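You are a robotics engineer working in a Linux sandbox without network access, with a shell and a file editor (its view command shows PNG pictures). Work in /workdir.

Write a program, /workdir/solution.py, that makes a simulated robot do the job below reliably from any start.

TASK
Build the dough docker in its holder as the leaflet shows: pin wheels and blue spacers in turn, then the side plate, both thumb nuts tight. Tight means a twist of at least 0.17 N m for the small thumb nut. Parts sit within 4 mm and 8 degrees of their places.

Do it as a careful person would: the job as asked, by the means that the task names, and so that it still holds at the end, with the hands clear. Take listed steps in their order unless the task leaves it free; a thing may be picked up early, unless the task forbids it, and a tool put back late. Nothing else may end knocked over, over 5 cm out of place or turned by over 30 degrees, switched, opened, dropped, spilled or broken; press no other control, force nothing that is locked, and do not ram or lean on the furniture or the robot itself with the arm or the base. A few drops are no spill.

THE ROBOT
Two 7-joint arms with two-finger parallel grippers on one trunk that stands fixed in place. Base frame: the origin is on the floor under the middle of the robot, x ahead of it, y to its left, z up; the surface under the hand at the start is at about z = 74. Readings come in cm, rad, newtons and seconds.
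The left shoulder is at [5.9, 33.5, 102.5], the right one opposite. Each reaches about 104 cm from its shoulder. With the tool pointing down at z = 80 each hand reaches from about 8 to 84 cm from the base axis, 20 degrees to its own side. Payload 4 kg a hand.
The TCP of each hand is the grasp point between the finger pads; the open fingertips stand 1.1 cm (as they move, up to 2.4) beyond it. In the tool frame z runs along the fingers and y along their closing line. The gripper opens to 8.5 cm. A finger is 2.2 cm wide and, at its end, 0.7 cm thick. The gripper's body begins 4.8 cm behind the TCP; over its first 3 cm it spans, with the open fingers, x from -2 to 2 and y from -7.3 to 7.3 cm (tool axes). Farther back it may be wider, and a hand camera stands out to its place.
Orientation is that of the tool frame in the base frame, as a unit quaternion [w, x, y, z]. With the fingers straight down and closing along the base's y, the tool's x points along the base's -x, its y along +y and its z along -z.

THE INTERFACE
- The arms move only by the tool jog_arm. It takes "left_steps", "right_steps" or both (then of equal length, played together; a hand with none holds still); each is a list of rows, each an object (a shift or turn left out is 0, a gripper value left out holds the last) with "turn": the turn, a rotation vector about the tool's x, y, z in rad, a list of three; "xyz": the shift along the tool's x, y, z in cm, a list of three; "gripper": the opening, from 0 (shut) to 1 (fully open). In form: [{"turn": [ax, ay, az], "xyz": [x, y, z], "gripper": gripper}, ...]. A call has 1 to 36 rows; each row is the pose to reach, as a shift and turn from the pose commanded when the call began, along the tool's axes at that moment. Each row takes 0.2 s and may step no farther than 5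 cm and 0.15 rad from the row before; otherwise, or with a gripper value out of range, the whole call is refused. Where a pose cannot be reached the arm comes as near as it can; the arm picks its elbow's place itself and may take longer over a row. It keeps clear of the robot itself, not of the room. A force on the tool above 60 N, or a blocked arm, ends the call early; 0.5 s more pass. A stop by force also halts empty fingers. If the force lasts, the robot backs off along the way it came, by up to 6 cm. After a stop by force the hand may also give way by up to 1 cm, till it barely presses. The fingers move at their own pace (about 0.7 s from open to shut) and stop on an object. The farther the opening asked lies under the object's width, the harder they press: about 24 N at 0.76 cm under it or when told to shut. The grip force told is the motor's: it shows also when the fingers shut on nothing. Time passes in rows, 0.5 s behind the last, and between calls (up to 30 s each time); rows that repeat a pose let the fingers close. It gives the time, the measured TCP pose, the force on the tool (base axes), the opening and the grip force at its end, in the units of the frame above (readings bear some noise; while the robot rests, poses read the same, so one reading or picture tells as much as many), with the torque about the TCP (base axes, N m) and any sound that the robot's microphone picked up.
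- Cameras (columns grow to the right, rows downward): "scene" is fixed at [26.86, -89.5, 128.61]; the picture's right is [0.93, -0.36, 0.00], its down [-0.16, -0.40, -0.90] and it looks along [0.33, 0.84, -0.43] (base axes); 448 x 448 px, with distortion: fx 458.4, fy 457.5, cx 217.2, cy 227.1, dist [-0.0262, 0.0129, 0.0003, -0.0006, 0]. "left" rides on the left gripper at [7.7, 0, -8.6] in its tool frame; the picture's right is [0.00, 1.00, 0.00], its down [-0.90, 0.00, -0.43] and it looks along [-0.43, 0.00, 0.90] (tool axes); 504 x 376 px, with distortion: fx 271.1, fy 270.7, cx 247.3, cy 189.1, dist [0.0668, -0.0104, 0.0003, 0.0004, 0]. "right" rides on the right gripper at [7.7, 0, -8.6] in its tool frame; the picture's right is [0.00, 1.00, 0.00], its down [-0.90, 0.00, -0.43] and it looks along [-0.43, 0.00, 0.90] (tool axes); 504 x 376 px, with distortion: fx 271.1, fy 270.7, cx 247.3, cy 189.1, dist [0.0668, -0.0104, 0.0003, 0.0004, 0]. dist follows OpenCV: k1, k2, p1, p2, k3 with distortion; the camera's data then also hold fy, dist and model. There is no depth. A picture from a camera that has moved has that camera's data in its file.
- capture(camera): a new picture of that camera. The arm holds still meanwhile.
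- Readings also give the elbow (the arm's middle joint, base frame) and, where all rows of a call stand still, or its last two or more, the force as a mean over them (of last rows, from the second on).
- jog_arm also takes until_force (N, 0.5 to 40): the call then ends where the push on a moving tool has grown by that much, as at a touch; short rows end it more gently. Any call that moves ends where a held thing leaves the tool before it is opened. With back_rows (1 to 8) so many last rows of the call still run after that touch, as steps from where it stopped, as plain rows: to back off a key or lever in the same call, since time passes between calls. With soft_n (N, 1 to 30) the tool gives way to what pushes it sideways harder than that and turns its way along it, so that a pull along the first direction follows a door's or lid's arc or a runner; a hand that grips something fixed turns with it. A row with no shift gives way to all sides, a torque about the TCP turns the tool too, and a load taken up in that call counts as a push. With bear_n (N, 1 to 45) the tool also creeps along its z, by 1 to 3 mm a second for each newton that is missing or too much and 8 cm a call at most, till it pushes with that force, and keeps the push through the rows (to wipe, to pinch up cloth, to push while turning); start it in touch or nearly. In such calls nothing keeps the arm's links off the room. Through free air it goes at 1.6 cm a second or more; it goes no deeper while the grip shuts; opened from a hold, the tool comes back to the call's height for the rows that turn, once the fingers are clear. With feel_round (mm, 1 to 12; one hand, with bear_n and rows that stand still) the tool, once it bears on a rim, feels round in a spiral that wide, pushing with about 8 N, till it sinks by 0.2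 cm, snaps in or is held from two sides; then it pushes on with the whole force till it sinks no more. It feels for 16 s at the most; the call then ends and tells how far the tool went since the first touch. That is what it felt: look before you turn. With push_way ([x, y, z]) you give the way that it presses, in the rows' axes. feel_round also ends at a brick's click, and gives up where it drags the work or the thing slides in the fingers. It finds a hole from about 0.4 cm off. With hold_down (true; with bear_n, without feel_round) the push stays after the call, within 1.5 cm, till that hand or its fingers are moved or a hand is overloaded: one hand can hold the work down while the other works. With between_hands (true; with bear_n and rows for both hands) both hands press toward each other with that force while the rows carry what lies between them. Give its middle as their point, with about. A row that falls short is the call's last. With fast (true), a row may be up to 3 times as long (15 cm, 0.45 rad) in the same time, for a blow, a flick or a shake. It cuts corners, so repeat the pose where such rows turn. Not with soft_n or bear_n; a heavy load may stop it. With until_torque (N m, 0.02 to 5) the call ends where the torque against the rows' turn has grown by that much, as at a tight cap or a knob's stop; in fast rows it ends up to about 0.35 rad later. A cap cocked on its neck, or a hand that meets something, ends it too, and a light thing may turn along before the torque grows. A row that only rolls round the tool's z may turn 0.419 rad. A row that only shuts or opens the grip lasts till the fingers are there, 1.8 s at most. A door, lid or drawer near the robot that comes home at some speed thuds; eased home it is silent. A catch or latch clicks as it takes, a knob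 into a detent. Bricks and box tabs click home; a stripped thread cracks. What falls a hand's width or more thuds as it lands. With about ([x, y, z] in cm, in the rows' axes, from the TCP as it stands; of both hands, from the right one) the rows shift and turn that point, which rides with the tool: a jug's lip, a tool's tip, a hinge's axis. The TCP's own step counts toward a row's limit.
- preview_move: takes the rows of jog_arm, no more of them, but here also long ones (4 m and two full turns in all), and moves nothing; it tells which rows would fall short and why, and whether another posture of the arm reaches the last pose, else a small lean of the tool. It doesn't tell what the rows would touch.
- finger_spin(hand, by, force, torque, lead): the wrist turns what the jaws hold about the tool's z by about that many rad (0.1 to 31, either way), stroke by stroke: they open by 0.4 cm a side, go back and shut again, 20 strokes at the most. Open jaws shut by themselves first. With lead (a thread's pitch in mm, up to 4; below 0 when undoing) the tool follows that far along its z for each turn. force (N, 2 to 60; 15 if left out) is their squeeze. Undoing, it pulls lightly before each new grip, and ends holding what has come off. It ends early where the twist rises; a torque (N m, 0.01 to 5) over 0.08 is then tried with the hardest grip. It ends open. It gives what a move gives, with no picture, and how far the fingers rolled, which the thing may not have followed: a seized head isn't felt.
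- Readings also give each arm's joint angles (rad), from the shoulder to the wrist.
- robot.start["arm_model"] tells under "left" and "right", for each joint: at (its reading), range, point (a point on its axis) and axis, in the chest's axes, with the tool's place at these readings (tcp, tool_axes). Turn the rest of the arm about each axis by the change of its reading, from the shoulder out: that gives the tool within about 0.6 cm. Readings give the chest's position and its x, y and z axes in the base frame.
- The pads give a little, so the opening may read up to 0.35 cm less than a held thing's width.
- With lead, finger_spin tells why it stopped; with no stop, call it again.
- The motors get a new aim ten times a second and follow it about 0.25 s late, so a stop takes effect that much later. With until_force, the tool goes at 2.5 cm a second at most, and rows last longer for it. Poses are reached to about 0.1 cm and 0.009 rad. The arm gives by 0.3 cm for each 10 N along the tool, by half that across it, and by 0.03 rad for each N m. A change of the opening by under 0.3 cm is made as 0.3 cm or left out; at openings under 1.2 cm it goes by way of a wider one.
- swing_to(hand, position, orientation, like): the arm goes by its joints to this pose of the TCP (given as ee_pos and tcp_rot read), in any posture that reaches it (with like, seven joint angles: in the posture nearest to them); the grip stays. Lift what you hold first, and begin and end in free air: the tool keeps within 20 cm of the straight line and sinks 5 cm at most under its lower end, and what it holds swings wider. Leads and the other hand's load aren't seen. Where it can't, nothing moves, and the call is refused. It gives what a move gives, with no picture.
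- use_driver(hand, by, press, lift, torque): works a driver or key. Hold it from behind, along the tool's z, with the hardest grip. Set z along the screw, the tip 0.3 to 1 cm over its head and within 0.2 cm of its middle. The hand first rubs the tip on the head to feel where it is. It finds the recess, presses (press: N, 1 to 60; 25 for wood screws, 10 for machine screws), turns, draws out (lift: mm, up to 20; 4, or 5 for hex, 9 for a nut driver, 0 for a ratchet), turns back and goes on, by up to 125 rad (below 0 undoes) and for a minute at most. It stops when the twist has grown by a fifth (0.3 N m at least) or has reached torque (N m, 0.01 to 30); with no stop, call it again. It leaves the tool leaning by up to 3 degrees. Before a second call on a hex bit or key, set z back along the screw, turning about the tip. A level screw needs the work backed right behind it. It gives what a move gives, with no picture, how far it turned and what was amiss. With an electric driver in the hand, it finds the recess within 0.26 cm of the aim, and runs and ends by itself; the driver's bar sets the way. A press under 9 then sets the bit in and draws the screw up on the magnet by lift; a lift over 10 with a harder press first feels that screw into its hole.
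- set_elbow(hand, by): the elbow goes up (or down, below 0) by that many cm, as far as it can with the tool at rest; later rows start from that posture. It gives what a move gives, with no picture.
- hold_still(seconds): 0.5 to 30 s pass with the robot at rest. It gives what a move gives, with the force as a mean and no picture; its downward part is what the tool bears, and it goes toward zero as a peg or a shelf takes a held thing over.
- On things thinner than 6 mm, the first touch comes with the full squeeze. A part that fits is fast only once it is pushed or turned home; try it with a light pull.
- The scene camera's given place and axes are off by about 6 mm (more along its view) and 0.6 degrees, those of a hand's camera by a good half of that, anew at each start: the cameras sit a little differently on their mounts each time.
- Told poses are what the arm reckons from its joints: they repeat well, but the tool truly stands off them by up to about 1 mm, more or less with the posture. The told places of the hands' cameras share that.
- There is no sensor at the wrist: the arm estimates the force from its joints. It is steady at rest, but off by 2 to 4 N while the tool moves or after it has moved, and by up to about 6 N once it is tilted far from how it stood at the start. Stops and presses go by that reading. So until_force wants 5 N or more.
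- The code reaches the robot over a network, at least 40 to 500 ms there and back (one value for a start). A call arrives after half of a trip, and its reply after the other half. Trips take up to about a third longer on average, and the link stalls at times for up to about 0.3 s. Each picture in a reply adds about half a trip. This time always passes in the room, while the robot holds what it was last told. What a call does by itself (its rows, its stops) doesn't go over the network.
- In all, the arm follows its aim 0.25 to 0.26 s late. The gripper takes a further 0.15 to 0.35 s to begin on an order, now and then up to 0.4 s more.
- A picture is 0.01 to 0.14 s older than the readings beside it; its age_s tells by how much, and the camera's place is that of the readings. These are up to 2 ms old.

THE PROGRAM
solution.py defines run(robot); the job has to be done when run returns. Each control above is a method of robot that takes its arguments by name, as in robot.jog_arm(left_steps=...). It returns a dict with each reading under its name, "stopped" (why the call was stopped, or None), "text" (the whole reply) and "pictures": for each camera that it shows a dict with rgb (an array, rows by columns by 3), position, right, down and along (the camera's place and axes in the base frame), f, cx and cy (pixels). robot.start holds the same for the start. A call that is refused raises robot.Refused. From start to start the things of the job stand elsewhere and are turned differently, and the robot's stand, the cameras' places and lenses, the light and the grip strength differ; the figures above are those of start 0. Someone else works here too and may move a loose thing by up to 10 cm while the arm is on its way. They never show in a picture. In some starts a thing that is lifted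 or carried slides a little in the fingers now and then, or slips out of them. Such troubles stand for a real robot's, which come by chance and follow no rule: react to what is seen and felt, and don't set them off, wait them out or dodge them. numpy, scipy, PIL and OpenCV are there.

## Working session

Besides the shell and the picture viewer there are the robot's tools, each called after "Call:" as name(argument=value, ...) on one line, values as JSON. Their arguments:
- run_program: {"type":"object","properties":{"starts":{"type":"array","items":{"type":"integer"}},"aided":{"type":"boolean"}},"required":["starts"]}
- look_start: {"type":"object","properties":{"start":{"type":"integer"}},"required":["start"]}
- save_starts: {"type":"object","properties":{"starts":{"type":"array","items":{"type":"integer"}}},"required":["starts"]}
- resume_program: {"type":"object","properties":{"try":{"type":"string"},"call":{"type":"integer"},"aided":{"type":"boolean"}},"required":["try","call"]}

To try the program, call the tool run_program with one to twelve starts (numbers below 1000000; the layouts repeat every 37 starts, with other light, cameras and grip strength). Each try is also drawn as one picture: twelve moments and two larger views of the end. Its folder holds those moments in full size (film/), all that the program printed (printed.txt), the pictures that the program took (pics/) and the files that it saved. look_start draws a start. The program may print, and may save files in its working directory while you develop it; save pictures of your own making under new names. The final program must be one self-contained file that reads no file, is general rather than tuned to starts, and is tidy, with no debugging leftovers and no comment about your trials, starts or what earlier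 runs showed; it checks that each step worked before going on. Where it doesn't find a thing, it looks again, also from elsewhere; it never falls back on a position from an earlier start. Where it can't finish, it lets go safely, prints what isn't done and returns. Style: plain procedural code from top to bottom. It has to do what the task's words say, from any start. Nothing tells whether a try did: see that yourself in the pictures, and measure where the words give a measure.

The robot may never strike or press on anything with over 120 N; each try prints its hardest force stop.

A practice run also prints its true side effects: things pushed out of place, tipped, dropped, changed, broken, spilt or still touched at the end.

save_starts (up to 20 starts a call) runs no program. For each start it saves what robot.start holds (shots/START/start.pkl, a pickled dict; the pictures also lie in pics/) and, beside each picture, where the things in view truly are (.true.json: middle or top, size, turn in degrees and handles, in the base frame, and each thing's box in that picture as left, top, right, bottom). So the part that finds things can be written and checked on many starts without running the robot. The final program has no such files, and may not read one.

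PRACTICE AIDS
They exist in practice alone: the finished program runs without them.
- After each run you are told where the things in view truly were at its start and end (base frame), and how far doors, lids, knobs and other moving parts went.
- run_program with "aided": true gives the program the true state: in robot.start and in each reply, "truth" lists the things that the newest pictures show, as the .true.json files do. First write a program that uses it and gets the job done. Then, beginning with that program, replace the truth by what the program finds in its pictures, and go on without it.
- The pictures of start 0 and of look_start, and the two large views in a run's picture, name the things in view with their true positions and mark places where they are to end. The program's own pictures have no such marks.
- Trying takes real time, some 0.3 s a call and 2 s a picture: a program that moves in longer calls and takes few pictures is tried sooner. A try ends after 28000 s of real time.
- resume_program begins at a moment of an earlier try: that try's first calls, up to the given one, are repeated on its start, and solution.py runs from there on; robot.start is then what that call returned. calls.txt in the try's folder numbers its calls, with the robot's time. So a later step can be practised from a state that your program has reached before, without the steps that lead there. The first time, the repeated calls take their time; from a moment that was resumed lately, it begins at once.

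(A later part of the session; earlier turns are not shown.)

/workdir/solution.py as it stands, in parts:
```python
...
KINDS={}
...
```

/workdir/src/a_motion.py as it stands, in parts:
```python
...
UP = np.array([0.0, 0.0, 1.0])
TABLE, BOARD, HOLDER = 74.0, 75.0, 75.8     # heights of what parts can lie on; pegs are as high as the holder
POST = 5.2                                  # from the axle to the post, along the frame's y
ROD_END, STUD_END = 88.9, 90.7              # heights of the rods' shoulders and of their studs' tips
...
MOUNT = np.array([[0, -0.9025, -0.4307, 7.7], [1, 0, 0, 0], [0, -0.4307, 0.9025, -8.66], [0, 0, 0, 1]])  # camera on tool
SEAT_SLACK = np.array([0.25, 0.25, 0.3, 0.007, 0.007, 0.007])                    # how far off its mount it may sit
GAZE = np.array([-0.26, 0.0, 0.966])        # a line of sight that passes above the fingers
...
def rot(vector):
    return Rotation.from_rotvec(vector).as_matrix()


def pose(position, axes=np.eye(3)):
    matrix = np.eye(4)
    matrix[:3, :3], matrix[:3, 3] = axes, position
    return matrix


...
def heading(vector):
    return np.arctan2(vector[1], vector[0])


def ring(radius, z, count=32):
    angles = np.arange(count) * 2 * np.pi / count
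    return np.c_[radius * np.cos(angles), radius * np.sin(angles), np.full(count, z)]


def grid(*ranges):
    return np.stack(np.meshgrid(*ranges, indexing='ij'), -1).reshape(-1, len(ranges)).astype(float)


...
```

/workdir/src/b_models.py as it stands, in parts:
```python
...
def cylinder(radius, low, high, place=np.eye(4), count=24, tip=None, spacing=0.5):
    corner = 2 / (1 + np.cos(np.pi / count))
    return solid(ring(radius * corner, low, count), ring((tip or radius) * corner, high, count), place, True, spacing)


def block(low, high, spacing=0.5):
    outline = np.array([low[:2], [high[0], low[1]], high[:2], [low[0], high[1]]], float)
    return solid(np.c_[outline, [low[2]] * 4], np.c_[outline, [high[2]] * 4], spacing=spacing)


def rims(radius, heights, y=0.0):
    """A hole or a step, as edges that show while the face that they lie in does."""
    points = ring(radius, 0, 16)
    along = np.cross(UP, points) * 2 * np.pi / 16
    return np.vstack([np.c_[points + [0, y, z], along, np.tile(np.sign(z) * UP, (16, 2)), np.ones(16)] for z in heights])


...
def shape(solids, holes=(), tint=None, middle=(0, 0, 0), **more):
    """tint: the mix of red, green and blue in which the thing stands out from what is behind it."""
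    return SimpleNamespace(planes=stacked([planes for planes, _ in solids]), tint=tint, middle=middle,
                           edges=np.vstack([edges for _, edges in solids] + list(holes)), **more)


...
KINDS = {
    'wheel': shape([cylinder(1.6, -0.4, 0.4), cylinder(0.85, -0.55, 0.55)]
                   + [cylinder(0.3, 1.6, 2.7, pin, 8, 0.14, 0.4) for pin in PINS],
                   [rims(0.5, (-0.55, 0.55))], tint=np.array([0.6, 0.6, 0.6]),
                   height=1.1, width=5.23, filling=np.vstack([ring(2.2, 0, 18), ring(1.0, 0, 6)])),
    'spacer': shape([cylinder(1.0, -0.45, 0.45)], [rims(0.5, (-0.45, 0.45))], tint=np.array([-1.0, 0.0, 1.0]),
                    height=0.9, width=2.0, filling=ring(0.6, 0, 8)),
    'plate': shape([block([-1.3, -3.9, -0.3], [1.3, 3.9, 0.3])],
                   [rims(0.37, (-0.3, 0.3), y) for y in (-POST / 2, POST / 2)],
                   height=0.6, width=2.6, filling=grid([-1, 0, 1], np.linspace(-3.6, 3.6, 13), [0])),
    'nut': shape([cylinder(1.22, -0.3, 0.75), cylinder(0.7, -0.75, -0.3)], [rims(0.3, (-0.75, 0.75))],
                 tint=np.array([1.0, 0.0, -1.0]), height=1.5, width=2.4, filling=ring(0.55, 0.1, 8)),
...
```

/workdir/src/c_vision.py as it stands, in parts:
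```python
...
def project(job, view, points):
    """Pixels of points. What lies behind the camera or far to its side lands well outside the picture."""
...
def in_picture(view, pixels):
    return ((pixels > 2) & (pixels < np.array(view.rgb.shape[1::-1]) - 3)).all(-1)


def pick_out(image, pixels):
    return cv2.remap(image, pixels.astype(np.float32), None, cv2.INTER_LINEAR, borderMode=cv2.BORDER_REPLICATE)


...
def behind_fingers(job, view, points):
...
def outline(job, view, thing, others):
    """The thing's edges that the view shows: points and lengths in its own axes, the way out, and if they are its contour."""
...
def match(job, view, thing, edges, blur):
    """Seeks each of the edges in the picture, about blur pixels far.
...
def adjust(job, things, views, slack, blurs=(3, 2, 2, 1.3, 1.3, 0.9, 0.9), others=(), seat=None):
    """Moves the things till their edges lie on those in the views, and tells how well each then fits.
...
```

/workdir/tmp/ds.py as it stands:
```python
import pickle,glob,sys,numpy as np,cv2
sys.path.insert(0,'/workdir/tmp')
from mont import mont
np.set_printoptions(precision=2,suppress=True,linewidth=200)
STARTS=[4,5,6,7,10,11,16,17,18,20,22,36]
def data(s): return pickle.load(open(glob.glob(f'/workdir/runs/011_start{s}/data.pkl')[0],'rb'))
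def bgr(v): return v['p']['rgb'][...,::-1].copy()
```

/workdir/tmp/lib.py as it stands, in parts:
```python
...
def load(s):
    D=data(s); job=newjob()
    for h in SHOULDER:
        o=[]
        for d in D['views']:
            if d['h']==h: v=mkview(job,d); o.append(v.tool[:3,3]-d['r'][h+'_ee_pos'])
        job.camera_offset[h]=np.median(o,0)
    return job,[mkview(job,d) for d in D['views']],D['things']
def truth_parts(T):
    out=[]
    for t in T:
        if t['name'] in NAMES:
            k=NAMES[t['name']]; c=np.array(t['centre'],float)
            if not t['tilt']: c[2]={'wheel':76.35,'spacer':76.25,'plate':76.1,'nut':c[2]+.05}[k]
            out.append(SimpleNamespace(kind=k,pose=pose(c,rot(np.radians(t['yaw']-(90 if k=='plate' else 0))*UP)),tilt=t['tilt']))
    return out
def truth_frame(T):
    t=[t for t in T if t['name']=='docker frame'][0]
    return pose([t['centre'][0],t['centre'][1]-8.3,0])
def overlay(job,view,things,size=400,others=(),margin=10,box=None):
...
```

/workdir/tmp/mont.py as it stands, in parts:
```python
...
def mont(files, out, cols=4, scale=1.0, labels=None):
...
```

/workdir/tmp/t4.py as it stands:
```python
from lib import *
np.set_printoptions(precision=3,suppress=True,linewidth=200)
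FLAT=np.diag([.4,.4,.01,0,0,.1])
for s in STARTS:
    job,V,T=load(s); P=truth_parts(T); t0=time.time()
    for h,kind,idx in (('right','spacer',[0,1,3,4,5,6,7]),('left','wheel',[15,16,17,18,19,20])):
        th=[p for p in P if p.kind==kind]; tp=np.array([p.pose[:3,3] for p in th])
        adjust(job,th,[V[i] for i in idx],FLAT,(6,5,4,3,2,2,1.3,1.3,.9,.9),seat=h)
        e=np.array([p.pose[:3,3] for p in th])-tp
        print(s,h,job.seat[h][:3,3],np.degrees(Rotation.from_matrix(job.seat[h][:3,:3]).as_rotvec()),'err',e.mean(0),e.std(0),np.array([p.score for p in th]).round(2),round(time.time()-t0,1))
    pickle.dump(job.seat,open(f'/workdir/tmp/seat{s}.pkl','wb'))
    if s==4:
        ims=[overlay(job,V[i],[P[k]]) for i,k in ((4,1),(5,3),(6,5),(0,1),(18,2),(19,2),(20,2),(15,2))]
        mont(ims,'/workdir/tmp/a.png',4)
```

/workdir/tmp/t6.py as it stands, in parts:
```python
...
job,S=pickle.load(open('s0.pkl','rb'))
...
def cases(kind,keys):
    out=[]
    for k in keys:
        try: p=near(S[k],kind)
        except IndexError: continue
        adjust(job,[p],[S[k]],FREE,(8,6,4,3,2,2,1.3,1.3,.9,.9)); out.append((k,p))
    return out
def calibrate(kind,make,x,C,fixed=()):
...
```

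View /workdir/tmp/a.png

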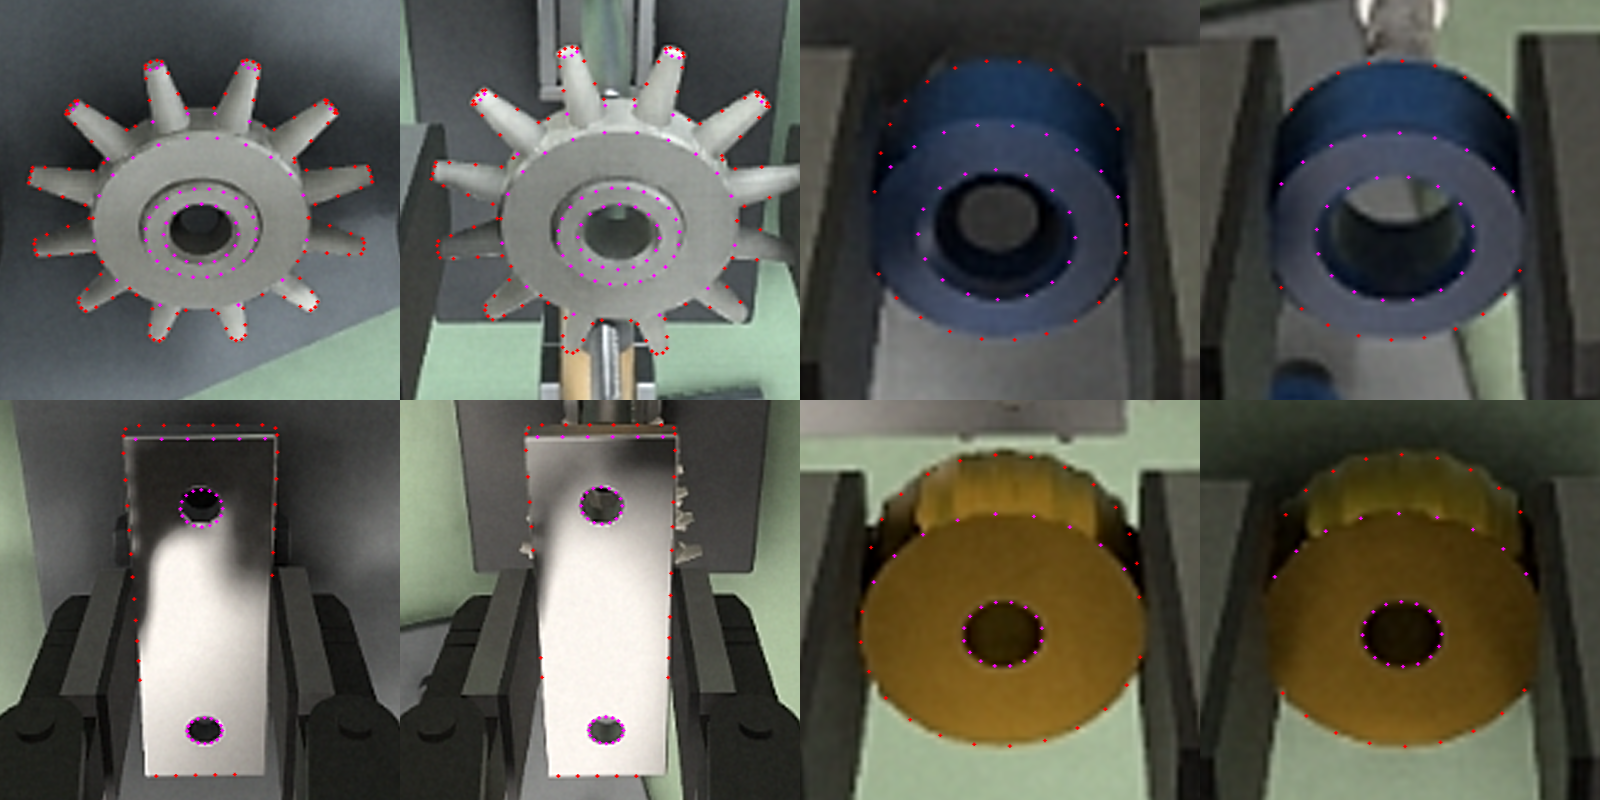

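```bash
cd /workdir/tmp && cat > t7.py <<'EOF'
exec(open('t6.py').read().split("ims=[]")[0])
FREE=np.diag([.3,.3,.001,.003,.003,.1])
ims=[]
C=cases('plate',['008%03d'%i for i in range(3,11)]); print([(k,p.pose[:3,3],round(p.score,2)) for k,p in C])
calibrate('plate',lambda w,l,h,lo,bore,d:shape([block([-w,-l,lo],[w,l,h])],[rims(bore,(-h,h),y) for y in (-d,d)]),dict(w=1.3,l=3.9,h=.3,lo=-.3,bore=.37,d=2.6),C)
ims+=[overlay(job,S[k],[p],800) for k,p in C[1:5:3]]; print([(p.pose[:3,3],round(p.score,2)) for k,p in C])
mont(ims,'a.png',2)
C=cases('spacer',['007007','007008','007009','007013','007017','007021','007025','007029'])
calibrate('spacer',lambda r,h,bore:shape([cylinder(r,-h,h)],[rims(bore,(-h,h))]),dict(r=1.,h=.45,bore=.58),C)
print([(p.pose[:3,3],round(p.score,2)) for k,p in C])
C=cases('nut',['008%03d'%i for i in range(11,21)]+['009%03d'%i for i in range(1,7)])
calibrate('nut',lambda r,z,bore:shape([cylinder(r,z,.75),cylinder(.7,-.75,z)],[rims(bore,(-.75,.75))]),dict(r=1.22,z=-.22,bore=.33),C)
print([(k,p.pose[:3,3],round(p.score,2)) for k,p in C])
EOF
python3 t7.py | sed 's/np.float64//g;s/array//g'
```

```text
[('008004', ([ 45.156, -24.149,  76.1  ]), (0.75)), ('008005', ([ 45.131, -24.115,  76.1  ]), (0.59)), ('008006', ([ 45.11 , -24.231,  78.8  ]), (0.53)), ('008007', ([59.5  , -1.689, 94.2  ]), (0.54)), ('008008', ([59.487, -1.59 , 91.2  ]), (0.59)), ('008009', ([59.5  , -1.538, 89.2  ]), (0.49))]
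plate {'w': (1.285), 'l': (3.951), 'h': (0.295), 'lo': (-0.284), 'bore': (0.358), 'd': (2.64)} 0.6532586562424617
plate {'w': (1.28), 'l': (3.963), 'h': (0.296), 'lo': (-0.258), 'bore': (0.367), 'd': (2.646)} 0.6733231426883792
[(([ 45.142, -24.143,  76.1  ]), (0.75)), (([ 45.108, -24.091,  76.1  ]), (0.71)), (([ 45.111, -24.201,  78.8  ]), (0.63)), (([59.504, -1.635, 94.2  ]), (0.69)), (([59.499, -1.626, 91.2  ]), (0.77)), (([59.504, -1.552, 89.2  ]), (0.6))]
spacer {'r': (0.983), 'h': (0.467), 'bore': (0.584)} 0.5276129861415827
spacer {'r': (0.976), 'h': (0.473), 'bore': (0.587)} 0.5353377773687539
[(([ 55.506, -16.024,  76.3  ]), (0.47)), (([ 55.518, -16.038,  79.3  ]), (0.47)), (([59.475, -4.134, 91.9  ]), (0.58)), (([59.44 , -4.111, 91.7  ]), (0.55)), (([59.437, -4.144, 91.7  ]), (0.59)), (([59.494, -3.994, 91.8  ]), (0.57)), (([59.418, -4.156, 91.8  ]), (0.58)), (([59.489, -4.196, 91.7  ]), (0.57))]
nut {'r': (1.205), 'z': (-0.196), 'bore': (0.335)} 0.6187931867651871
nut {'r': (1.206), 'z': (-0.203), 'bore': (0.336)} 0.6170084491257548
[('008012', ([ 51.689, -39.931,  75.8  ]), (0.64)), ('008013', ([59.394, -4.052, 94.2  ]), (0.65)), ('008014', ([59.352, -4.014, 92.   ]), (0.62)), ('008015', ([59.409, -4.022, 90.2  ]), (0.61)), ('008017', ([ 73.66 , -43.523,  74.7  ]), (0.56)), ('009001', ([ 51.686, -39.93 ,  75.8  ]), (0.69)), ('009002', ([59.638, -4.031, 94.2  ]), (0.66)), ('009003', ([59.553, -4.058, 90.3  ]), (0.59))]
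```

View /workdir/tmp/a.png

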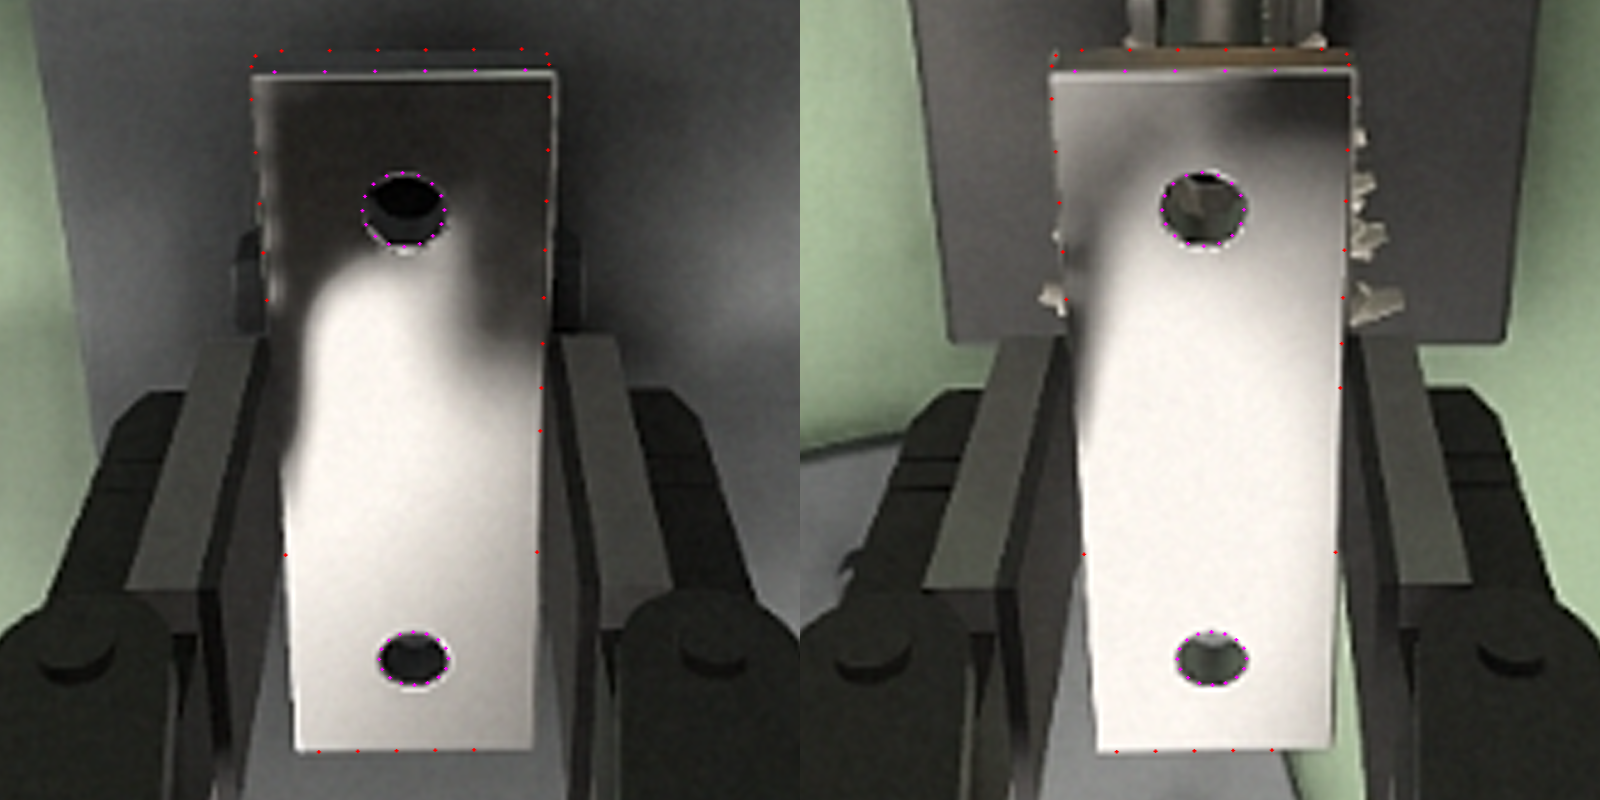

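```bash
cd /workdir/tmp && cat > t8.py <<'EOF'
from lib import *
np.set_printoptions(precision=3,suppress=True,linewidth=200)
FLAT=np.diag([.4,.4,.01,0,0,.1])
SEAT_SLACK[:]=[.25,.25,.25,.005,.005,.005]
DS={s:load(s) for s in STARTS}
def trial(h,kind,idx,m):
    KINDS[kind].planes,KINDS[kind].edges=m.planes,m.edges
    Z=[];Sc=[];E=[]
    for s,(job,V,T) in DS.items():
        job.seat[h]=np.eye(4); th=[p for p in truth_parts(T) if p.kind==kind]; tp=np.array([p.pose[:3,3] for p in th])
        adjust(job,th,[V[i] for i in idx],FLAT,(6,5,4,3,2,2,1.3,1.3,.9,.9,.9,.9),seat=h)
        Z.append(job.seat[h][:3,3]); Sc.append(np.mean([p.score for p in th])); E.append((np.array([p.pose[:3,3] for p in th])-tp).mean(0))
    print('  score %.4f'%np.mean(Sc),'seat',np.mean(Z,0),'z',np.array(Z)[:,2].round(2),'err',np.mean(E,0)[:2],np.std(E,0)[:2])
for r,b in ((1,.58),(.98,.58),(.96,.58),(.94,.58),(.97,.55),(.97,.52)):
    print(r,b); trial('right','spacer',[0,1,3,4,5,6,7],shape([cylinder(r,-.45,.45)],[rims(b,(-.45,.45))]))
for tip,bore in ((2.7,.55),(2.66,.55),(2.74,.55),(2.7,.5)):
    print(tip,bore); trial('left','wheel',[15,16,17,18,19,20],shape([cylinder(1.655,-.42,.42),cylinder(.85,-.55,.55)]+[cylinder(.283,1.6,tip,pin,8,.135,.4) for pin in PINS],[rims(bore,(-.55,.55))]))
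EOF
python3 t8.py
```

```text
1 0.58
  score 0.6425 seat [ 0.009 -0.02  -0.104] z [-0.41 -0.28 -0.14  0.08 -0.36  0.04  0.13  0.32 -0.07 -0.2  -0.14 -0.22] err [-0.043  0.008] [0.051 0.039]
0.98 0.58
  score 0.6501 seat [ 0.009 -0.031 -0.06 ] z [-0.37 -0.23 -0.08  0.12 -0.3   0.08  0.17  0.36 -0.04 -0.15 -0.09 -0.18] err [-0.045  0.008] [0.051 0.038]
0.96 0.58
  score 0.6303 seat [ 0.009 -0.042 -0.018] z [-0.33 -0.18 -0.03  0.16 -0.25  0.12  0.22  0.4  -0.01 -0.11 -0.05 -0.15] err [-0.047  0.01 ] [0.051 0.038]
0.94 0.58
  score 0.5904 seat [ 0.009 -0.055  0.026] z [-0.28 -0.14  0.01  0.2  -0.2   0.17  0.26  0.44  0.02 -0.06  0.   -0.1 ] err [-0.049  0.01 ] [0.052 0.038]
0.97 0.55
  score 0.6801 seat [ 0.008 -0.034 -0.054] z [-0.37 -0.22 -0.08  0.13 -0.29  0.08  0.16  0.37 -0.04 -0.14 -0.08 -0.18] err [-0.05   0.004] [0.05  0.039]
0.97 0.52
  score 0.6975 seat [ 0.007 -0.034 -0.06 ] z [-0.37 -0.23 -0.09  0.12 -0.29  0.08  0.14  0.36 -0.04 -0.15 -0.08 -0.18] err [-0.053  0.001] [0.049 0.039]
2.7 0.55
  score 0.5885 seat [-0.009 -0.068  0.217] z [ 0.5  -0.51  0.37  0.02 -0.56  0.57  0.72 -0.49 -0.06  0.59  1.09  0.36] err [-0.003 -0.018] [0.051 0.043]
2.66 0.55
  score 0.5836 seat [-0.009 -0.075  0.254] z [ 0.56 -0.48  0.41  0.06 -0.53  0.6   0.75 -0.45 -0.02  0.64  1.13  0.4 ] err [-0.003 -0.019] [0.051 0.043]
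2.74 0.55
  score 0.5830 seat [-0.01  -0.061  0.179] z [ 0.44 -0.55  0.33 -0.02 -0.59  0.54  0.7  -0.53 -0.1   0.54  1.05  0.33] err [-0.003 -0.019] [0.052 0.043]
2.7 0.5
  score 0.5991 seat [-0.008 -0.064  0.214] z [ 0.5  -0.52  0.36  0.02 -0.56  0.57  0.72 -0.49 -0.07  0.59  1.09  0.36] err [-0.004 -0.018] [0.051 0.043]
```

```bash
cd /workdir && python3 - <<'EOF'
s=open('/workdir/src/b_models.py').read()
s=s.replace("cylinder(1.6, -0.4, 0.4), cylinder(0.85, -0.55, 0.55)","cylinder(1.65, -0.42, 0.42), cylinder(0.85, -0.55, 0.55)").replace("cylinder(0.3, 1.6, 2.7, pin, 8, 0.14, 0.4)","cylinder(0.28, 1.6, 2.7, pin, 8, 0.135, 0.4)").replace("rims(0.5, (-0.55, 0.55))","rims(0.52, (-0.55, 0.55))")
s=s.replace("cylinder(1.0, -0.45, 0.45)], [rims(0.5, (-0.45, 0.45))]","cylinder(0.97, -0.45, 0.45)], [rims(0.54, (-0.45, 0.45))]")
s=s.replace("block([-1.3, -3.9, -0.3], [1.3, 3.9, 0.3])","block([-1.27, -3.89, -0.3], [1.27, 3.89, 0.3])").replace("rims(0.37,","rims(0.36,")
s=s.replace("cylinder(1.22, -0.3, 0.75), cylinder(0.7, -0.75, -0.3)], [rims(0.3,","cylinder(1.2, -0.2, 0.75), cylinder(0.7, -0.75, -0.2)], [rims(0.33,")
open('/workdir/src/b_models.py','w').write(s)
s=open('/workdir/src/a_motion.py').read()
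s=s.replace("np.array([0.25, 0.25, 0.3, 0.007, 0.007, 0.007])","np.array([0.25, 0.25, 0.45, 0.005, 0.005, 0.005])")
open('/workdir/src/a_motion.py','w').write(s)
EOF
cd tmp && python3 t4.py >/dev/null && cat > t9.py <<'EOF'
from lib import *
np.set_printoptions(precision=3,suppress=True,linewidth=200)
FLAT=np.diag([.4,.4,.02,0,0,.03])
ims=[]
for s in STARTS:
    job,V,T=load(s); job.seat=pickle.load(open(f'seat{s}.pkl','rb')); F=truth_frame(T)
    out=[]
    for idx in ([12,13,14],[21,22,23]):
        H=SimpleNamespace(kind='holder',pose=F); adjust(job,[H],[V[i] for i in idx],FLAT)
        R=SimpleNamespace(kind='rods',pose=F); adjust(job,[R],[V[i] for i in idx],FLAT)
        out+=[(H.pose[:2,3]-F[:2,3]),round(H.score,2),(R.pose[:2,3]-F[:2,3]),round(heading(R.pose[:3,0]),3),round(R.score,2),'|']
    print(s,*out)
    if s in (5,11): ims+=[overlay(job,V[22],[H],500),overlay(job,V[21],[R],500),overlay(job,V[22],[R],500),overlay(job,V[23],[R],500)]
mont(ims,'a.png',4)
EOF
python3 t9.py
```

```text
4 [-0.043  0.073] 0.65 [-0.042  0.078] 0.002 0.49 | [-0.02   0.146] 0.6 [0.032 0.043] 0.008 0.47 |
5 [-0.014  0.089] 0.65 [-0.019  0.029] -0.003 0.44 | [-0.032  0.101] 0.7 [-0.025  0.01 ] 0.001 0.49 |
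6 [0.085 0.062] 0.65 [0.027 0.017] -0.003 0.51 | [0.061 0.048] 0.59 [ 0.006 -0.037] -0.0 0.46 |
7 [0.061 0.052] 0.68 [0.016 0.099] -0.002 0.44 | [-0.02   0.067] 0.68 [0.016 0.002] 0.007 0.48 |
10 [-0.     0.076] 0.63 [0.019 0.043] 0.002 0.43 | [0.04  0.118] 0.66 [0.096 0.045] -0.0 0.51 |
11 [-0.149  0.143] 0.68 [-0.135  0.081] -0.007 0.43 | [ 0.073 -0.025] 0.58 [-0.031 -0.135] -0.016 0.38 |
16 [-0.165  0.088] 0.59 [-0.124  0.114] 0.0 0.37 | [-0.077  0.02 ] 0.69 [-0.061 -0.043] 0.006 0.52 |
17 [-0.079  0.109] 0.71 [-0.075  0.112] 0.004 0.48 | [0.03  0.064] 0.65 [ 0.012 -0.018] 0.003 0.46 |
18 [0.019 0.032] 0.72 [-0.013  0.009] -0.003 0.51 | [0.004 0.096] 0.68 [ 0.032 -0.024] 0.004 0.46 |
20 [-0.029  0.086] 0.61 [-0.051  0.052] -0.0 0.44 | [0.017 0.125] 0.68 [0.024 0.032] 0.003 0.43 |
22 [0.028 0.013] 0.66 [-0.01   0.018] 0.001 0.48 | [0.051 0.138] 0.78 [0.071 0.083] 0.003 0.52 |
36 [-0.045  0.021] 0.65 [-0.034 -0.007] -0.002 0.48 | [-0.025  0.275] 0.38 [-0.081  0.046] -0.008 0.34 |
```

View /workdir/tmp/a.png

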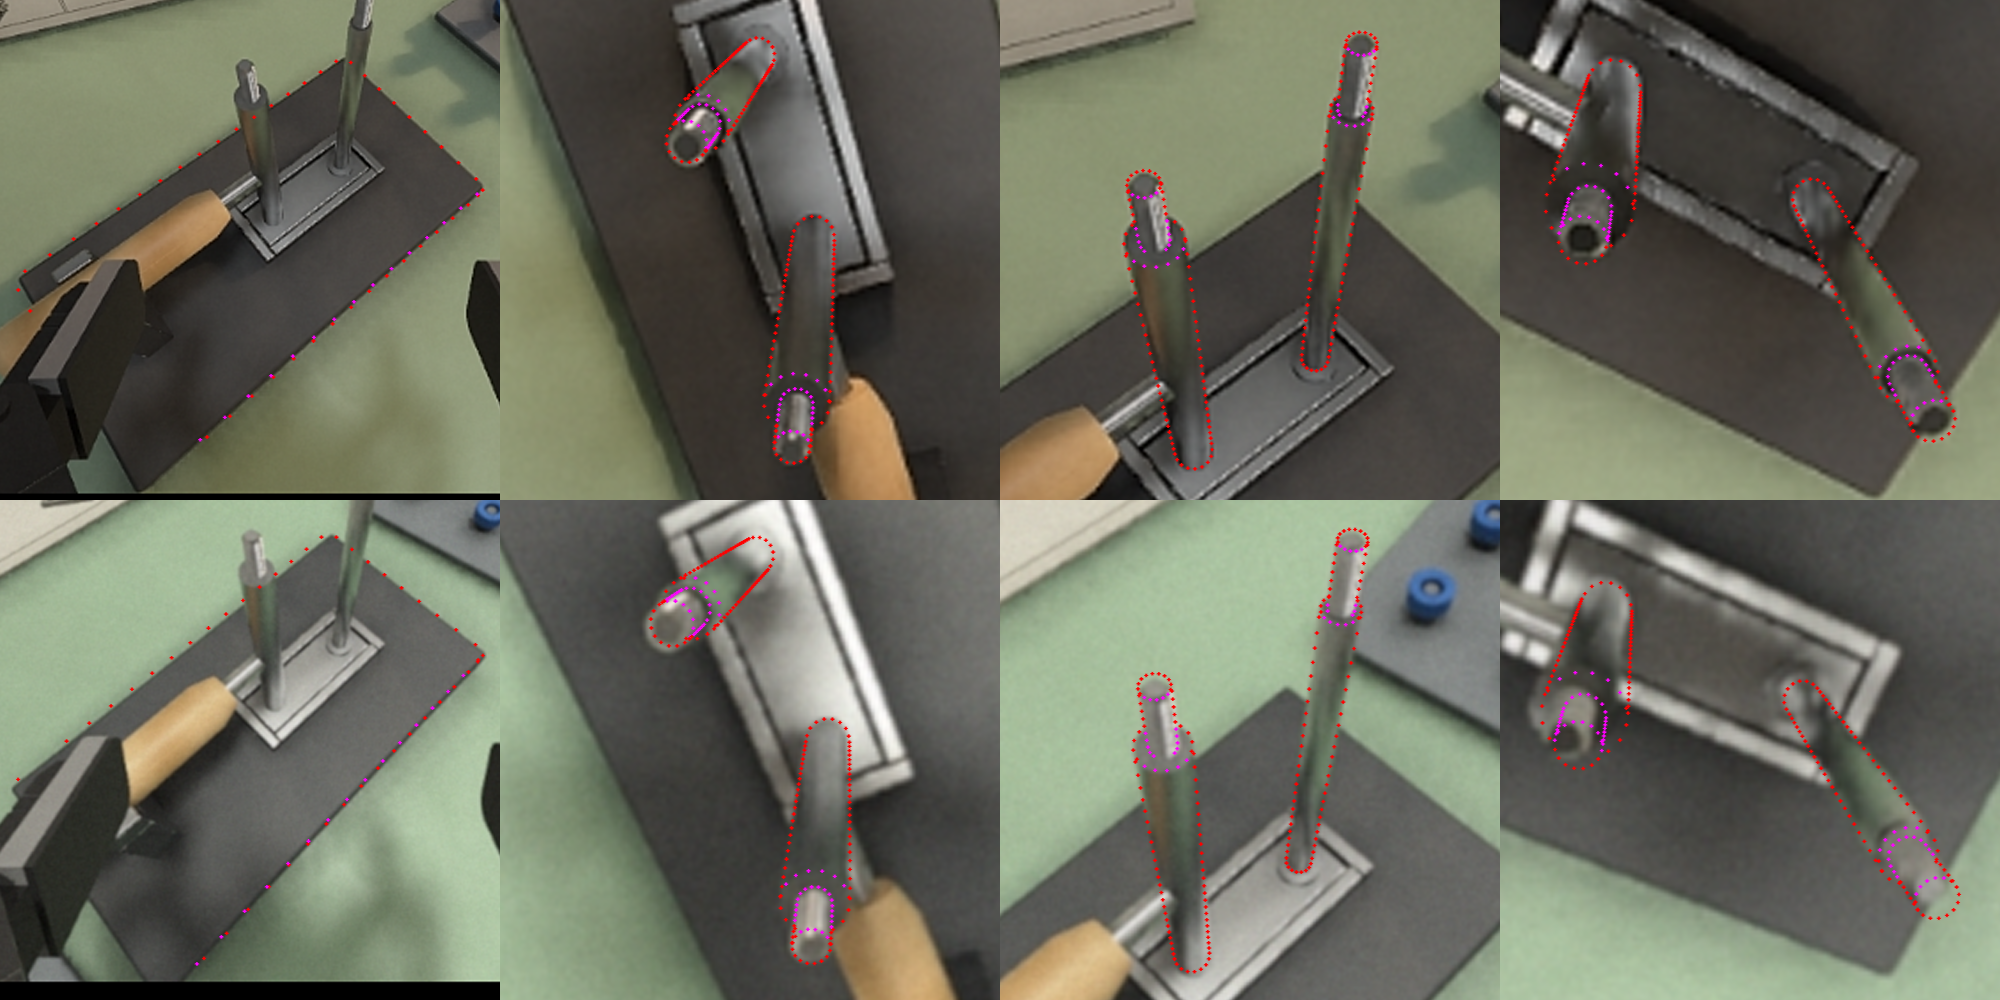

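```bash
cd /workdir/tmp && cat > t10.py <<'EOF'
from lib import *
np.set_printoptions(precision=2,suppress=True,linewidth=220)
FLAT=np.diag([.4,.4,.02,0,0,.05])
for s in STARTS:
    job,V,T=load(s); job.seat=pickle.load(open(f'seat{s}.pkl','rb')); F=truth_frame(T)
    for h,kind,idx in (('right','spacer',[0,1,2,3,4,5,6,7,12,13,14]),('left','wheel',range(15,24))):
        th=[p for p in truth_parts(T) if p.kind==kind]+[SimpleNamespace(kind=k,pose=F) for k in ('holder','rods')]
        adjust(job,th,[V[i] for i in idx],FLAT,(3,2,2,1.3,1.3,.9,.9),seat=h)
        out=[]
        for i in idx:
            A=np.eye(3)*1e-3;b=np.zeros(3)
            for t in th:
                e=outline(job,V[i],t,())
                if len(e[0])<5: continue
                p,r,g,f,l=match(job,V[i],t,e,2); w=f*np.minimum(l,6); A+=r.T@(r*w[:,None]); b+=r.T@(g*w)
            out.append(np.linalg.solve(A[:2,:2],b[:2]))
        print(s,h[0],job.seat[h][:3,3],np.degrees(Rotation.from_matrix(job.seat[h][:3,:3]).as_rotvec()),(th[-1].pose[:2,3]-F[:2,3]),' '.join('%d,%d'%tuple(np.round(o*100)) for o in out))
EOF
python3 t10.py
```

```text
4 r [ 0.03  0.18 -0.42] [-0.21 -0.14 -0.03] [-0.05  0.08] -1,1 -1,1 0,-1 3,1 -1,1 0,-1 0,0 1,0 0,0 1,0 -2,1
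4 l [-0.09  0.18  0.42] [ 0.08  0.01 -0.22] [0.02 0.05] 1,0 -1,-1 0,1 -1,0 1,1 -1,-1 -2,0 -1,1 1,1
5 r [-0.01  0.08 -0.26] [-0.11 -0.08  0.39] [-0.01  0.03] -5,0 1,1 -1,-2 0,0 0,0 0,-2 0,0 0,0 2,-1 -2,-2 -1,0
5 l [ 0.03 -0.49 -0.51] [-0.09  0.09 -0.2 ] [-0.02  0.01] 0,1 0,0 0,3 -1,-1 1,-1 -1,-1 2,5 -2,1 2,0
6 r [ 0.11 -0.04 -0.15] [ 0.14 -0.04  0.11] [0.03 0.01] 2,6 -1,3 0,-3 0,-1 -1,-1 0,1 0,-1 0,-1 0,1 -1,0 0,-2
6 l [-0.1  -0.06  0.32] [ 0.1  -0.04  0.17] [ 0.01 -0.03] 0,2 -1,0 0,0 -1,1 3,-1 -2,-1 1,2 -3,3 2,1
7 r [ 0.2  -0.22  0.08] [-0.38 -0.32 -0.05] [0.03 0.09] 1,0 -2,2 -1,-5 7,-2 -2,-2 0,4 2,-1 0,0 0,-6 0,2 1,-6
7 l [-0.03  0.17 -0.04] [-0.17 -0.04 -0.07] [0.01 0.01] 1,0 0,-1 -2,4 -2,0 2,1 -1,-2 0,1 0,2 2,1
10 r [ 0.04  0.12 -0.33] [ 0.18  0.02 -0.17] [0.02 0.04] 3,3 -1,2 -2,-2 2,0 1,0 -1,0 0,1 0,-2 -1,0 2,-1 -1,0
10 l [-0.16 -0.2  -0.61] [ 0.   -0.01  0.02] [0.09 0.06] -3,0 -2,0 6,1 2,3 2,-6 -3,1 1,2 -2,-2 0,4
11 r [-0.39  0.22  0.01] [-0.17  0.1  -0.23] [-0.13  0.06] 0,12 1,7 1,-8 -1,-9 0,1 0,-1 1,0 0,0 2,0 1,-1 -3,2
11 l [-0.1  -0.14  0.59] [-0.33 -0.55 -0.75] [-0.02 -0.14] 1,5 -1,0 2,-1 3,1 -3,-6 -1,3 3,2 -6,4 3,4
16 r [0.06 0.09 0.14] [ 0.07 -0.38  0.57] [-0.11  0.09] -3,6 -4,10 0,-5 2,-11 0,-2 -8,5 4,-1 -1,2 2,-5 -7,1 0,-1
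16 l [-0.2  -0.03  0.65] [ 0.15 -0.01  0.07] [-0.08 -0.03] 0,-3 -1,-1 1,3 -3,1 6,1 -2,-2 0,1 2,-1 -1,-3
17 r [ 0.21 -0.03  0.36] [ 0.02  0.21 -0.31] [-0.08  0.11] 2,5 0,7 -1,-5 1,-2 2,0 -3,-3 1,2 -1,1 0,0 -3,-2 1,0
17 l [-0.02  0.12 -0.57] [-0.26 -0.14 -0.14] [ 0.01 -0.01] 2,-2 0,1 0,2 -1,2 4,-2 -3,-1 1,5 -2,-1 0,1
18 r [-0.02 -0.2  -0.1 ] [ 0.16  0.05 -0.09] [-0.01  0.01] 4,2 -2,4 -3,-2 1,-1 -1,0 0,-1 0,0 1,1 0,1 1,0 -1,0
18 l [ 0.02  0.08 -0.12] [-0.1  -0.05  0.1 ] [ 0.03 -0.02] 2,1 0,1 0,2 -1,1 3,-2 -2,-1 1,1 0,0 1,0
20 r [-0.38  0.03 -0.22] [-0.4  -0.16  0.63] [-0.06  0.04] 0,8 -3,6 -2,-4 6,-5 1,-2 -4,-1 2,1 1,1 1,-2 -4,1 0,-2
20 l [ 0.3  -0.46  0.53] [-0.27 -0.02 -0.06] [0.02 0.04] 0,1 0,-1 1,3 -1,1 1,-1 -1,0 1,1 1,-1 -1,0
22 r [ 0.43 -0.16 -0.13] [-0.21 -0.24  0.21] [-0.01  0.02] 1,6 2,4 -2,-4 3,-1 -1,0 1,0 -1,0 1,-1 -1,-1 1,0 0,-1
22 l [-0.07 -0.04  1.07] [0.29 0.44 0.06] [0.06 0.09] 1,0 0,0 0,2 -1,1 2,-1 -2,-1 0,2 0,1 0,-1
36 r [-0.12 -0.34 -0.2 ] [-0.19  0.2   0.14] [-0.03 -0.01] 1,5 0,6 -1,-2 2,-3 1,3 0,-4 -1,2 0,0 0,2 0,-3 -2,1
36 l [0.3  0.28 0.29] [-0.18  0.09  0.24] [-0.05  0.06] 8,-12 -1,0 -4,6 -1,0 4,5 0,-1 1,-1 8,-2 -1,-1
```

```bash
cd /workdir && python3 - <<'EOF'
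s=open('/workdir/src/b_models.py').read()
s=s[:s.index("PINS = ")]+'''def border(half_x, half_y, y=0.0):
    """Points round a rectangle."""
    return np.vstack([grid([-half_x, half_x], y + np.arange(-half_y, half_y, 0.2), [0]),
                      grid(np.arange(-half_x, half_x, 0.2), [y - half_y, y + half_y], [0])])


def lying(height, tip=0.0, yaws=(0.0,)):
    """Poses of a part on a level support, tipped over by an angle."""
    return [pose(height * UP, rot(yaw * UP) @ rot([0, tip, 0])) for yaw in yaws]


PINS = [pose([0, 0, 0], rot(k * np.pi / 6 * UP) @ rot([0, np.pi / 2, 0])) for k in range(12)]
ON_POST = pose([0, POST, 0])
EIGHTHS = np.arange(8) * np.pi / 4
LEAFLET_SLOPE = pose([0, 0, TABLE], rot([0, 0.3, 0]))

# inside, outside, turns: how to spot it from above. rests: how it can lie. filling: middles of balls that fill it.
KINDS = {
    'wheel': shape([cylinder(1.65, -0.42, 0.42), cylinder(0.85, -0.55, 0.55)]
                   + [cylinder(0.28, 1.6, 2.7, pin, 8, 0.135, 0.4) for pin in PINS],
                   [rims(0.52, (-0.55, 0.55))], tint=np.array([0.6, 0.6, 0.6]),
                   inside=ring(1.2, 0), outside=ring(3.3, 0, 64), turns=[0], rests=lying(0.55, 0, [0, 0.17, 0.35]),
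                   height=1.1, width=5.23, filling=np.vstack([ring(2.2, 0, 18), ring(1.0, 0, 6)])),
    'spacer': shape([cylinder(0.97, -0.45, 0.45)], [rims(0.54, (-0.45, 0.45))], tint=np.array([-1.0, 0.0, 1.0]),
                    inside=ring(0.7, 0), outside=ring(1.9, 0), turns=[0],
                    rests=lying(0.45) + lying(1.0, np.pi / 2, EIGHTHS[:4]),
                    height=0.9, width=2.0, filling=ring(0.6, 0, 8)),
    'plate': shape([block([-1.27, -3.89, -0.3], [1.27, 3.89, 0.3])],
                   [rims(0.36, (-0.3, 0.3), y) for y in (-POST / 2, POST / 2)],
                   inside=np.vstack([border(1.3, 3.9), ring(0.4, 0, 16) + [0, POST / 2, 0], ring(0.4, 0, 16) - [0, POST / 2, 0]]),
                   outside=np.vstack([border(2.3, 4.9), grid([-0.3, 0.3], np.arange(-1.5, 1.5, 0.1), [0])]),
                   turns=np.arange(24) * np.pi / 24, rests=lying(0.3),
                   height=0.6, width=2.6, filling=grid([-1, 0, 1], np.linspace(-3.6, 3.6, 13), [0])),
    'nut': shape([cylinder(1.2, -0.2, 0.75), cylinder(0.7, -0.75, -0.2)], [rims(0.33, (-0.75, 0.75))],
                 tint=np.array([1.0, 0.0, -1.0]), inside=ring(0.7, 0), outside=ring(2.2, 0), turns=[0],
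                 rests=lying(0.75) + lying(0.75, np.pi) + lying(1.2, np.pi / 2, EIGHTHS),
                 height=1.5, width=2.4, filling=ring(0.55, 0.1, 8)),
    'holder': shape([block([-6.5, -6.15, TABLE], [6.5, 18.25, HOLDER], 1.5)], tint=np.array([-0.6, -0.6, -0.6]),
                    inside=border(5.7, 11.4, 6), outside=border(7.5, 13.2, 6), turns=np.arange(72) * np.pi / 36,
                    middle=(0, 6, HOLDER)),
    'rods': shape([cylinder(0.45, 76.8, ROD_END, count=16), cylinder(0.6, 76.8, ROD_END, ON_POST, 16)]
                  + [cylinder(0.3, ROD_END, STUD_END, place, 16, spacing=0.25) for place in (np.eye(4), ON_POST)],
                  middle=(0, POST / 2, ROD_END)),
    'leaflet': shape([cylinder(1, 0, 1)], tint=np.array([0.5, -1.0, 0.5]),
                     inside=grid([1, 2], np.arange(-20.5, 20.6, 0.25), [0]),
                     outside=np.vstack([grid([-1.5, -3], np.arange(-20.5, 20.6, 0.25), [0]),
                                        grid([0.5, 1], np.r_[-27:-23:0.1, 23:27:0.1], [0])]),
                     turns=np.arange(-20, 21) * np.pi / 72),
}
'''
open('/workdir/src/b_models.py','w').write(s)
EOF
cat > src/d_find.py <<'EOF'


# ---------------------------------------------------------------- finding things

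CELL = 1 / 3
FIELD = grid(np.arange(28, 104, CELL), np.arange(-78, 62, CELL), [HOLDER]).reshape(-1, round(140 / CELL), 3)


def table_map(job, view):
    """The picture spread out over the table, as logarithms. What is out of sight gets the prevailing colour."""
    pixels = project(job, view, FIELD)
    seen = in_picture(view, pixels)
    seen[seen] = ~behind_fingers(job, view, FIELD[seen])
    colours = np.log(pick_out(view.rgb, pixels) + 12)
    colours[~seen] = np.median(colours[seen], axis=0)
    return colours, seen


def spots(job, kind, views, count):
    """The likeliest places of things of a kind, each with the camera's place from which it looked best."""
    model = KINDS[kind]
    reach = int(np.linalg.norm(model.outside, axis=1).max() / CELL) + 2
    best, turns, sources = np.zeros((3,) + FIELD.shape[:2])
    for number, view in enumerate(views):
        colours, seen = table_map(job, view)
        if model.tint is None:
            signal = np.linalg.norm(np.concatenate(np.gradient(colours, axis=(0, 1)), -1), axis=-1)
            signal = signal / (signal + 0.1) * ndimage.binary_erosion(seen)
        else:
            signal = colours @ model.tint
        for turn in model.turns:
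            kernel = np.zeros((2 * reach + 1, 2 * reach + 1), np.float32)
            for points, sign in ((model.inside, 1), (model.outside, -1)):
                cells = np.round(points @ rot(turn * UP).T / CELL).astype(int) + reach
                np.add.at(kernel, (cells[:, 0], cells[:, 1]), sign / len(points))
            likeness = cv2.filter2D(signal.astype(np.float32), -1, kernel)
            better = likeness > best
            best[better], turns[better], sources[better] = likeness[better], turn, number
    peaks = np.argwhere((best == ndimage.maximum_filter(best, 9)) & (best > 0))
    peaks = sorted(map(tuple, peaks), key=lambda cell: -best[cell])[:count]
    return [(pose(FIELD[cell], rot(turns[cell] * UP)), eye(job, views[int(sources[cell])])[:3, 3], best[cell]) for cell in peaks]
EOF
cd tmp && cat > t11.py <<'EOF'
from lib import *
np.set_printoptions(precision=2,suppress=True,linewidth=220)
for s in STARTS:
    job,V,T=load(s); P=truth_parts(T); F=truth_frame(T); t0=time.time()
    W=[V[i] for i in (0,1,2,3,15,16,17)]
    for kind in ('wheel','spacer','plate','nut'):
        tp=np.array([p.pose[:2,3] for p in P if p.kind==kind])
        sp=spots(job,kind,W,60)
        d=np.array([np.linalg.norm(tp-p[:2,3],axis=1) for p,_,_ in sp])
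        rank=[int(np.argmax(d[:,j]<1.5)) if (d[:,j]<1.5).any() else -1 for j in range(len(tp))]
        print(s,kind,sorted(rank),'min val %.2f'%min(sp[r][2] for r in rank),'maxerr %.2f'%max(d[r,j] for j,r in enumerate(rank)),end=' | ')
    p,_,v=spots(job,'holder',W,1)[0]; print('\n    holder',p[:2,3]-F[:2,3],round(heading(p[:3,0]),2),round(v,2),end=' ')
    p,_,v=spots(job,'leaflet',W,1)[0]; print('leaflet',p[:2,3]-F[:2,3],round(heading(p[:3,0]),2),round(v,2),round(time.time()-t0,1))
EOF
python3 t11.py
```

```text
4 wheel [0, 1, 3, 4, 5, 6] min val 1.04 maxerr 0.99 | 4 spacer [0, 1, 2, 3, 4, 5] min val 0.68 maxerr 0.64 | 4 plate [0] min val 0.54 maxerr 0.18 | 4 nut [0, 1] min val 1.12 maxerr 0.75 | 
    holder [-0.5  11.67] 3.14 0.95 leaflet [14.83  1.67] 0.13 0.12 6.5
5 wheel [0, 1, 2, 3, 4, 7] min val 1.16 maxerr 0.71 | 5 spacer [0, 1, 2, 3, 4, 5] min val 0.70 maxerr 0.69 | 5 plate [0] min val 0.59 maxerr 0.17 | 5 nut [0, 1] min val 1.00 maxerr 0.67 | 
    holder [ 13.17 -64.  ] 1.57 1.16 leaflet [24.5  11.67] -0.35 0.11 6.5
6 wheel [0, 1, 2, 3, 4, 6] min val 1.12 maxerr 0.50 | 6 spacer [0, 1, 2, 3, 4, 5] min val 0.74 maxerr 1.03 | 6 plate [0] min val 0.40 maxerr 0.40 | 6 nut [0, 1] min val 1.05 maxerr 0.64 | 
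    holder [ 0.17 13.  ] 3.14 0.95 leaflet [21.5 -1. ] -0.17 0.12 6.5
7 wheel [1, 3, 4, 5, 6, 7] min val 1.22 maxerr 1.10 | 7 spacer [0, 1, 2, 3, 4, 5] min val 0.65 maxerr 1.02 | 7 plate [0] min val 0.52 maxerr 0.30 | 7 nut [0, 1] min val 1.09 maxerr 1.17 | 
    holder [-0.5  12.67] 3.14 0.93 leaflet [22.83  7.67] -0.09 0.12 6.5
10 wheel [0, 1, 2, 3, 4, 5] min val 1.20 maxerr 0.41 | 10 spacer [0, 1, 2, 3, 4, 5] min val 0.68 maxerr 0.24 | 10 plate [0] min val 0.62 maxerr 0.27 | 10 nut [0, 1] min val 1.15 maxerr 0.38 | 
    holder [-1.17 13.  ] 3.14 1.21 leaflet [  3.17 -54.  ] 0.0 0.11 6.5
11 wheel [-1, 1, 3, 4, 5, 6] min val 0.42 maxerr 38.78 | 11 spacer [0, 1, 2, 3, 5, 7] min val 0.59 maxerr 0.99 | 11 plate [0] min val 0.61 maxerr 0.30 | 11 nut [0, 1] min val 1.00 maxerr 0.56 | 
    holder [ 0.83 10.  ] 3.14 0.8 leaflet [20.17  4.33] -0.04 0.12 6.5
16 wheel [0, 1, 2, 3, 4, 5] min val 1.25 maxerr 0.95 | 16 spacer [0, 1, 2, 3, 4, 5] min val 0.69 maxerr 0.99 | 16 plate [0] min val 0.63 maxerr 0.27 | 16 nut [0, 1] min val 1.01 maxerr 0.33 | 
    holder [ 16.17 -64.  ] 1.57 1.11 leaflet [-10.5  -17.33] -0.26 0.1 6.5
17 wheel [0, 1, 2, 3, 4, 5] min val 1.11 maxerr 0.67 | 17 spacer [0, 1, 2, 3, 4, 5] min val 0.69 maxerr 1.06 | 17 plate [0] min val 0.56 maxerr 0.29 | 17 nut [0, 1] min val 0.75 maxerr 0.62 | 
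    holder [-0.83 11.67] 3.14 0.91 leaflet [19.5   2.67] 0.0 0.12 6.5
18 wheel [1, 2, 4, 5, 6, 7] min val 1.20 maxerr 0.80 | 18 spacer [0, 1, 2, 3, 4, 5] min val 0.57 maxerr 0.43 | 18 plate [0] min val 0.58 maxerr 0.17 | 18 nut [0, 1] min val 1.06 maxerr 1.10 | 
    holder [-0.5  12.67] 3.14 0.93 leaflet [18.17 15.  ] -0.22 0.12 6.6
20 wheel [1, 2, 3, 4, 5, 6] min val 1.19 maxerr 1.25 | 20 spacer [-1, 0, 1, 2, 3, 5] min val 0.07 maxerr 43.93 | 20 plate [0] min val 0.63 maxerr 0.50 | 20 nut [0, 1] min val 1.12 maxerr 0.95 | 
    holder [-0.5  11.67] 3.14 0.87 leaflet [24.17  1.33] 0.09 0.12 6.6
22 wheel [0, 1, 2, 3, 4, 5] min val 1.25 maxerr 0.92 | 22 spacer [0, 1, 2, 3, 4, 5] min val 0.66 maxerr 0.53 | 22 plate [0] min val 0.68 maxerr 0.24 | 22 nut [0, 1] min val 1.11 maxerr 0.57 | 
    holder [-1.17 11.  ] 3.14 0.97 leaflet [20.17 18.  ] 0.04 0.12 6.7
36 wheel [0, 1, 3, 4, 5, 6] min val 1.19 maxerr 1.39 | 36 spacer [0, 1, 2, 3, 4, 5] min val 0.66 maxerr 0.40 | 36 plate [0] min val 0.46 maxerr 0.14 | 36 nut [0, 1] min val 0.87 maxerr 0.87 | 
    holder [ 13.17 -64.  ] -1.57 1.37 leaflet [12.5 -6. ] 0.09 0.11 7.2
```

```bash
cd /workdir/tmp && python3 - <<'EOF'
from lib import *
ims=[]
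for s in (4,22,36):
    r=pickle.load(open(f'/workdir/shots/{s}/start.pkl','rb')); ims.append(cv2.resize(r['pictures']['scene']['rgb'][...,::-1],None,fx=1.4,fy=1.4,interpolation=cv2.INTER_CUBIC))
for s in (4,22,36): ims.append(cv2.resize(bgr(data(s)['views'][2]),None,fx=1.24,fy=1.24))
mont(ims,'a.png',3)
EOF
```

```text
(no output)
```

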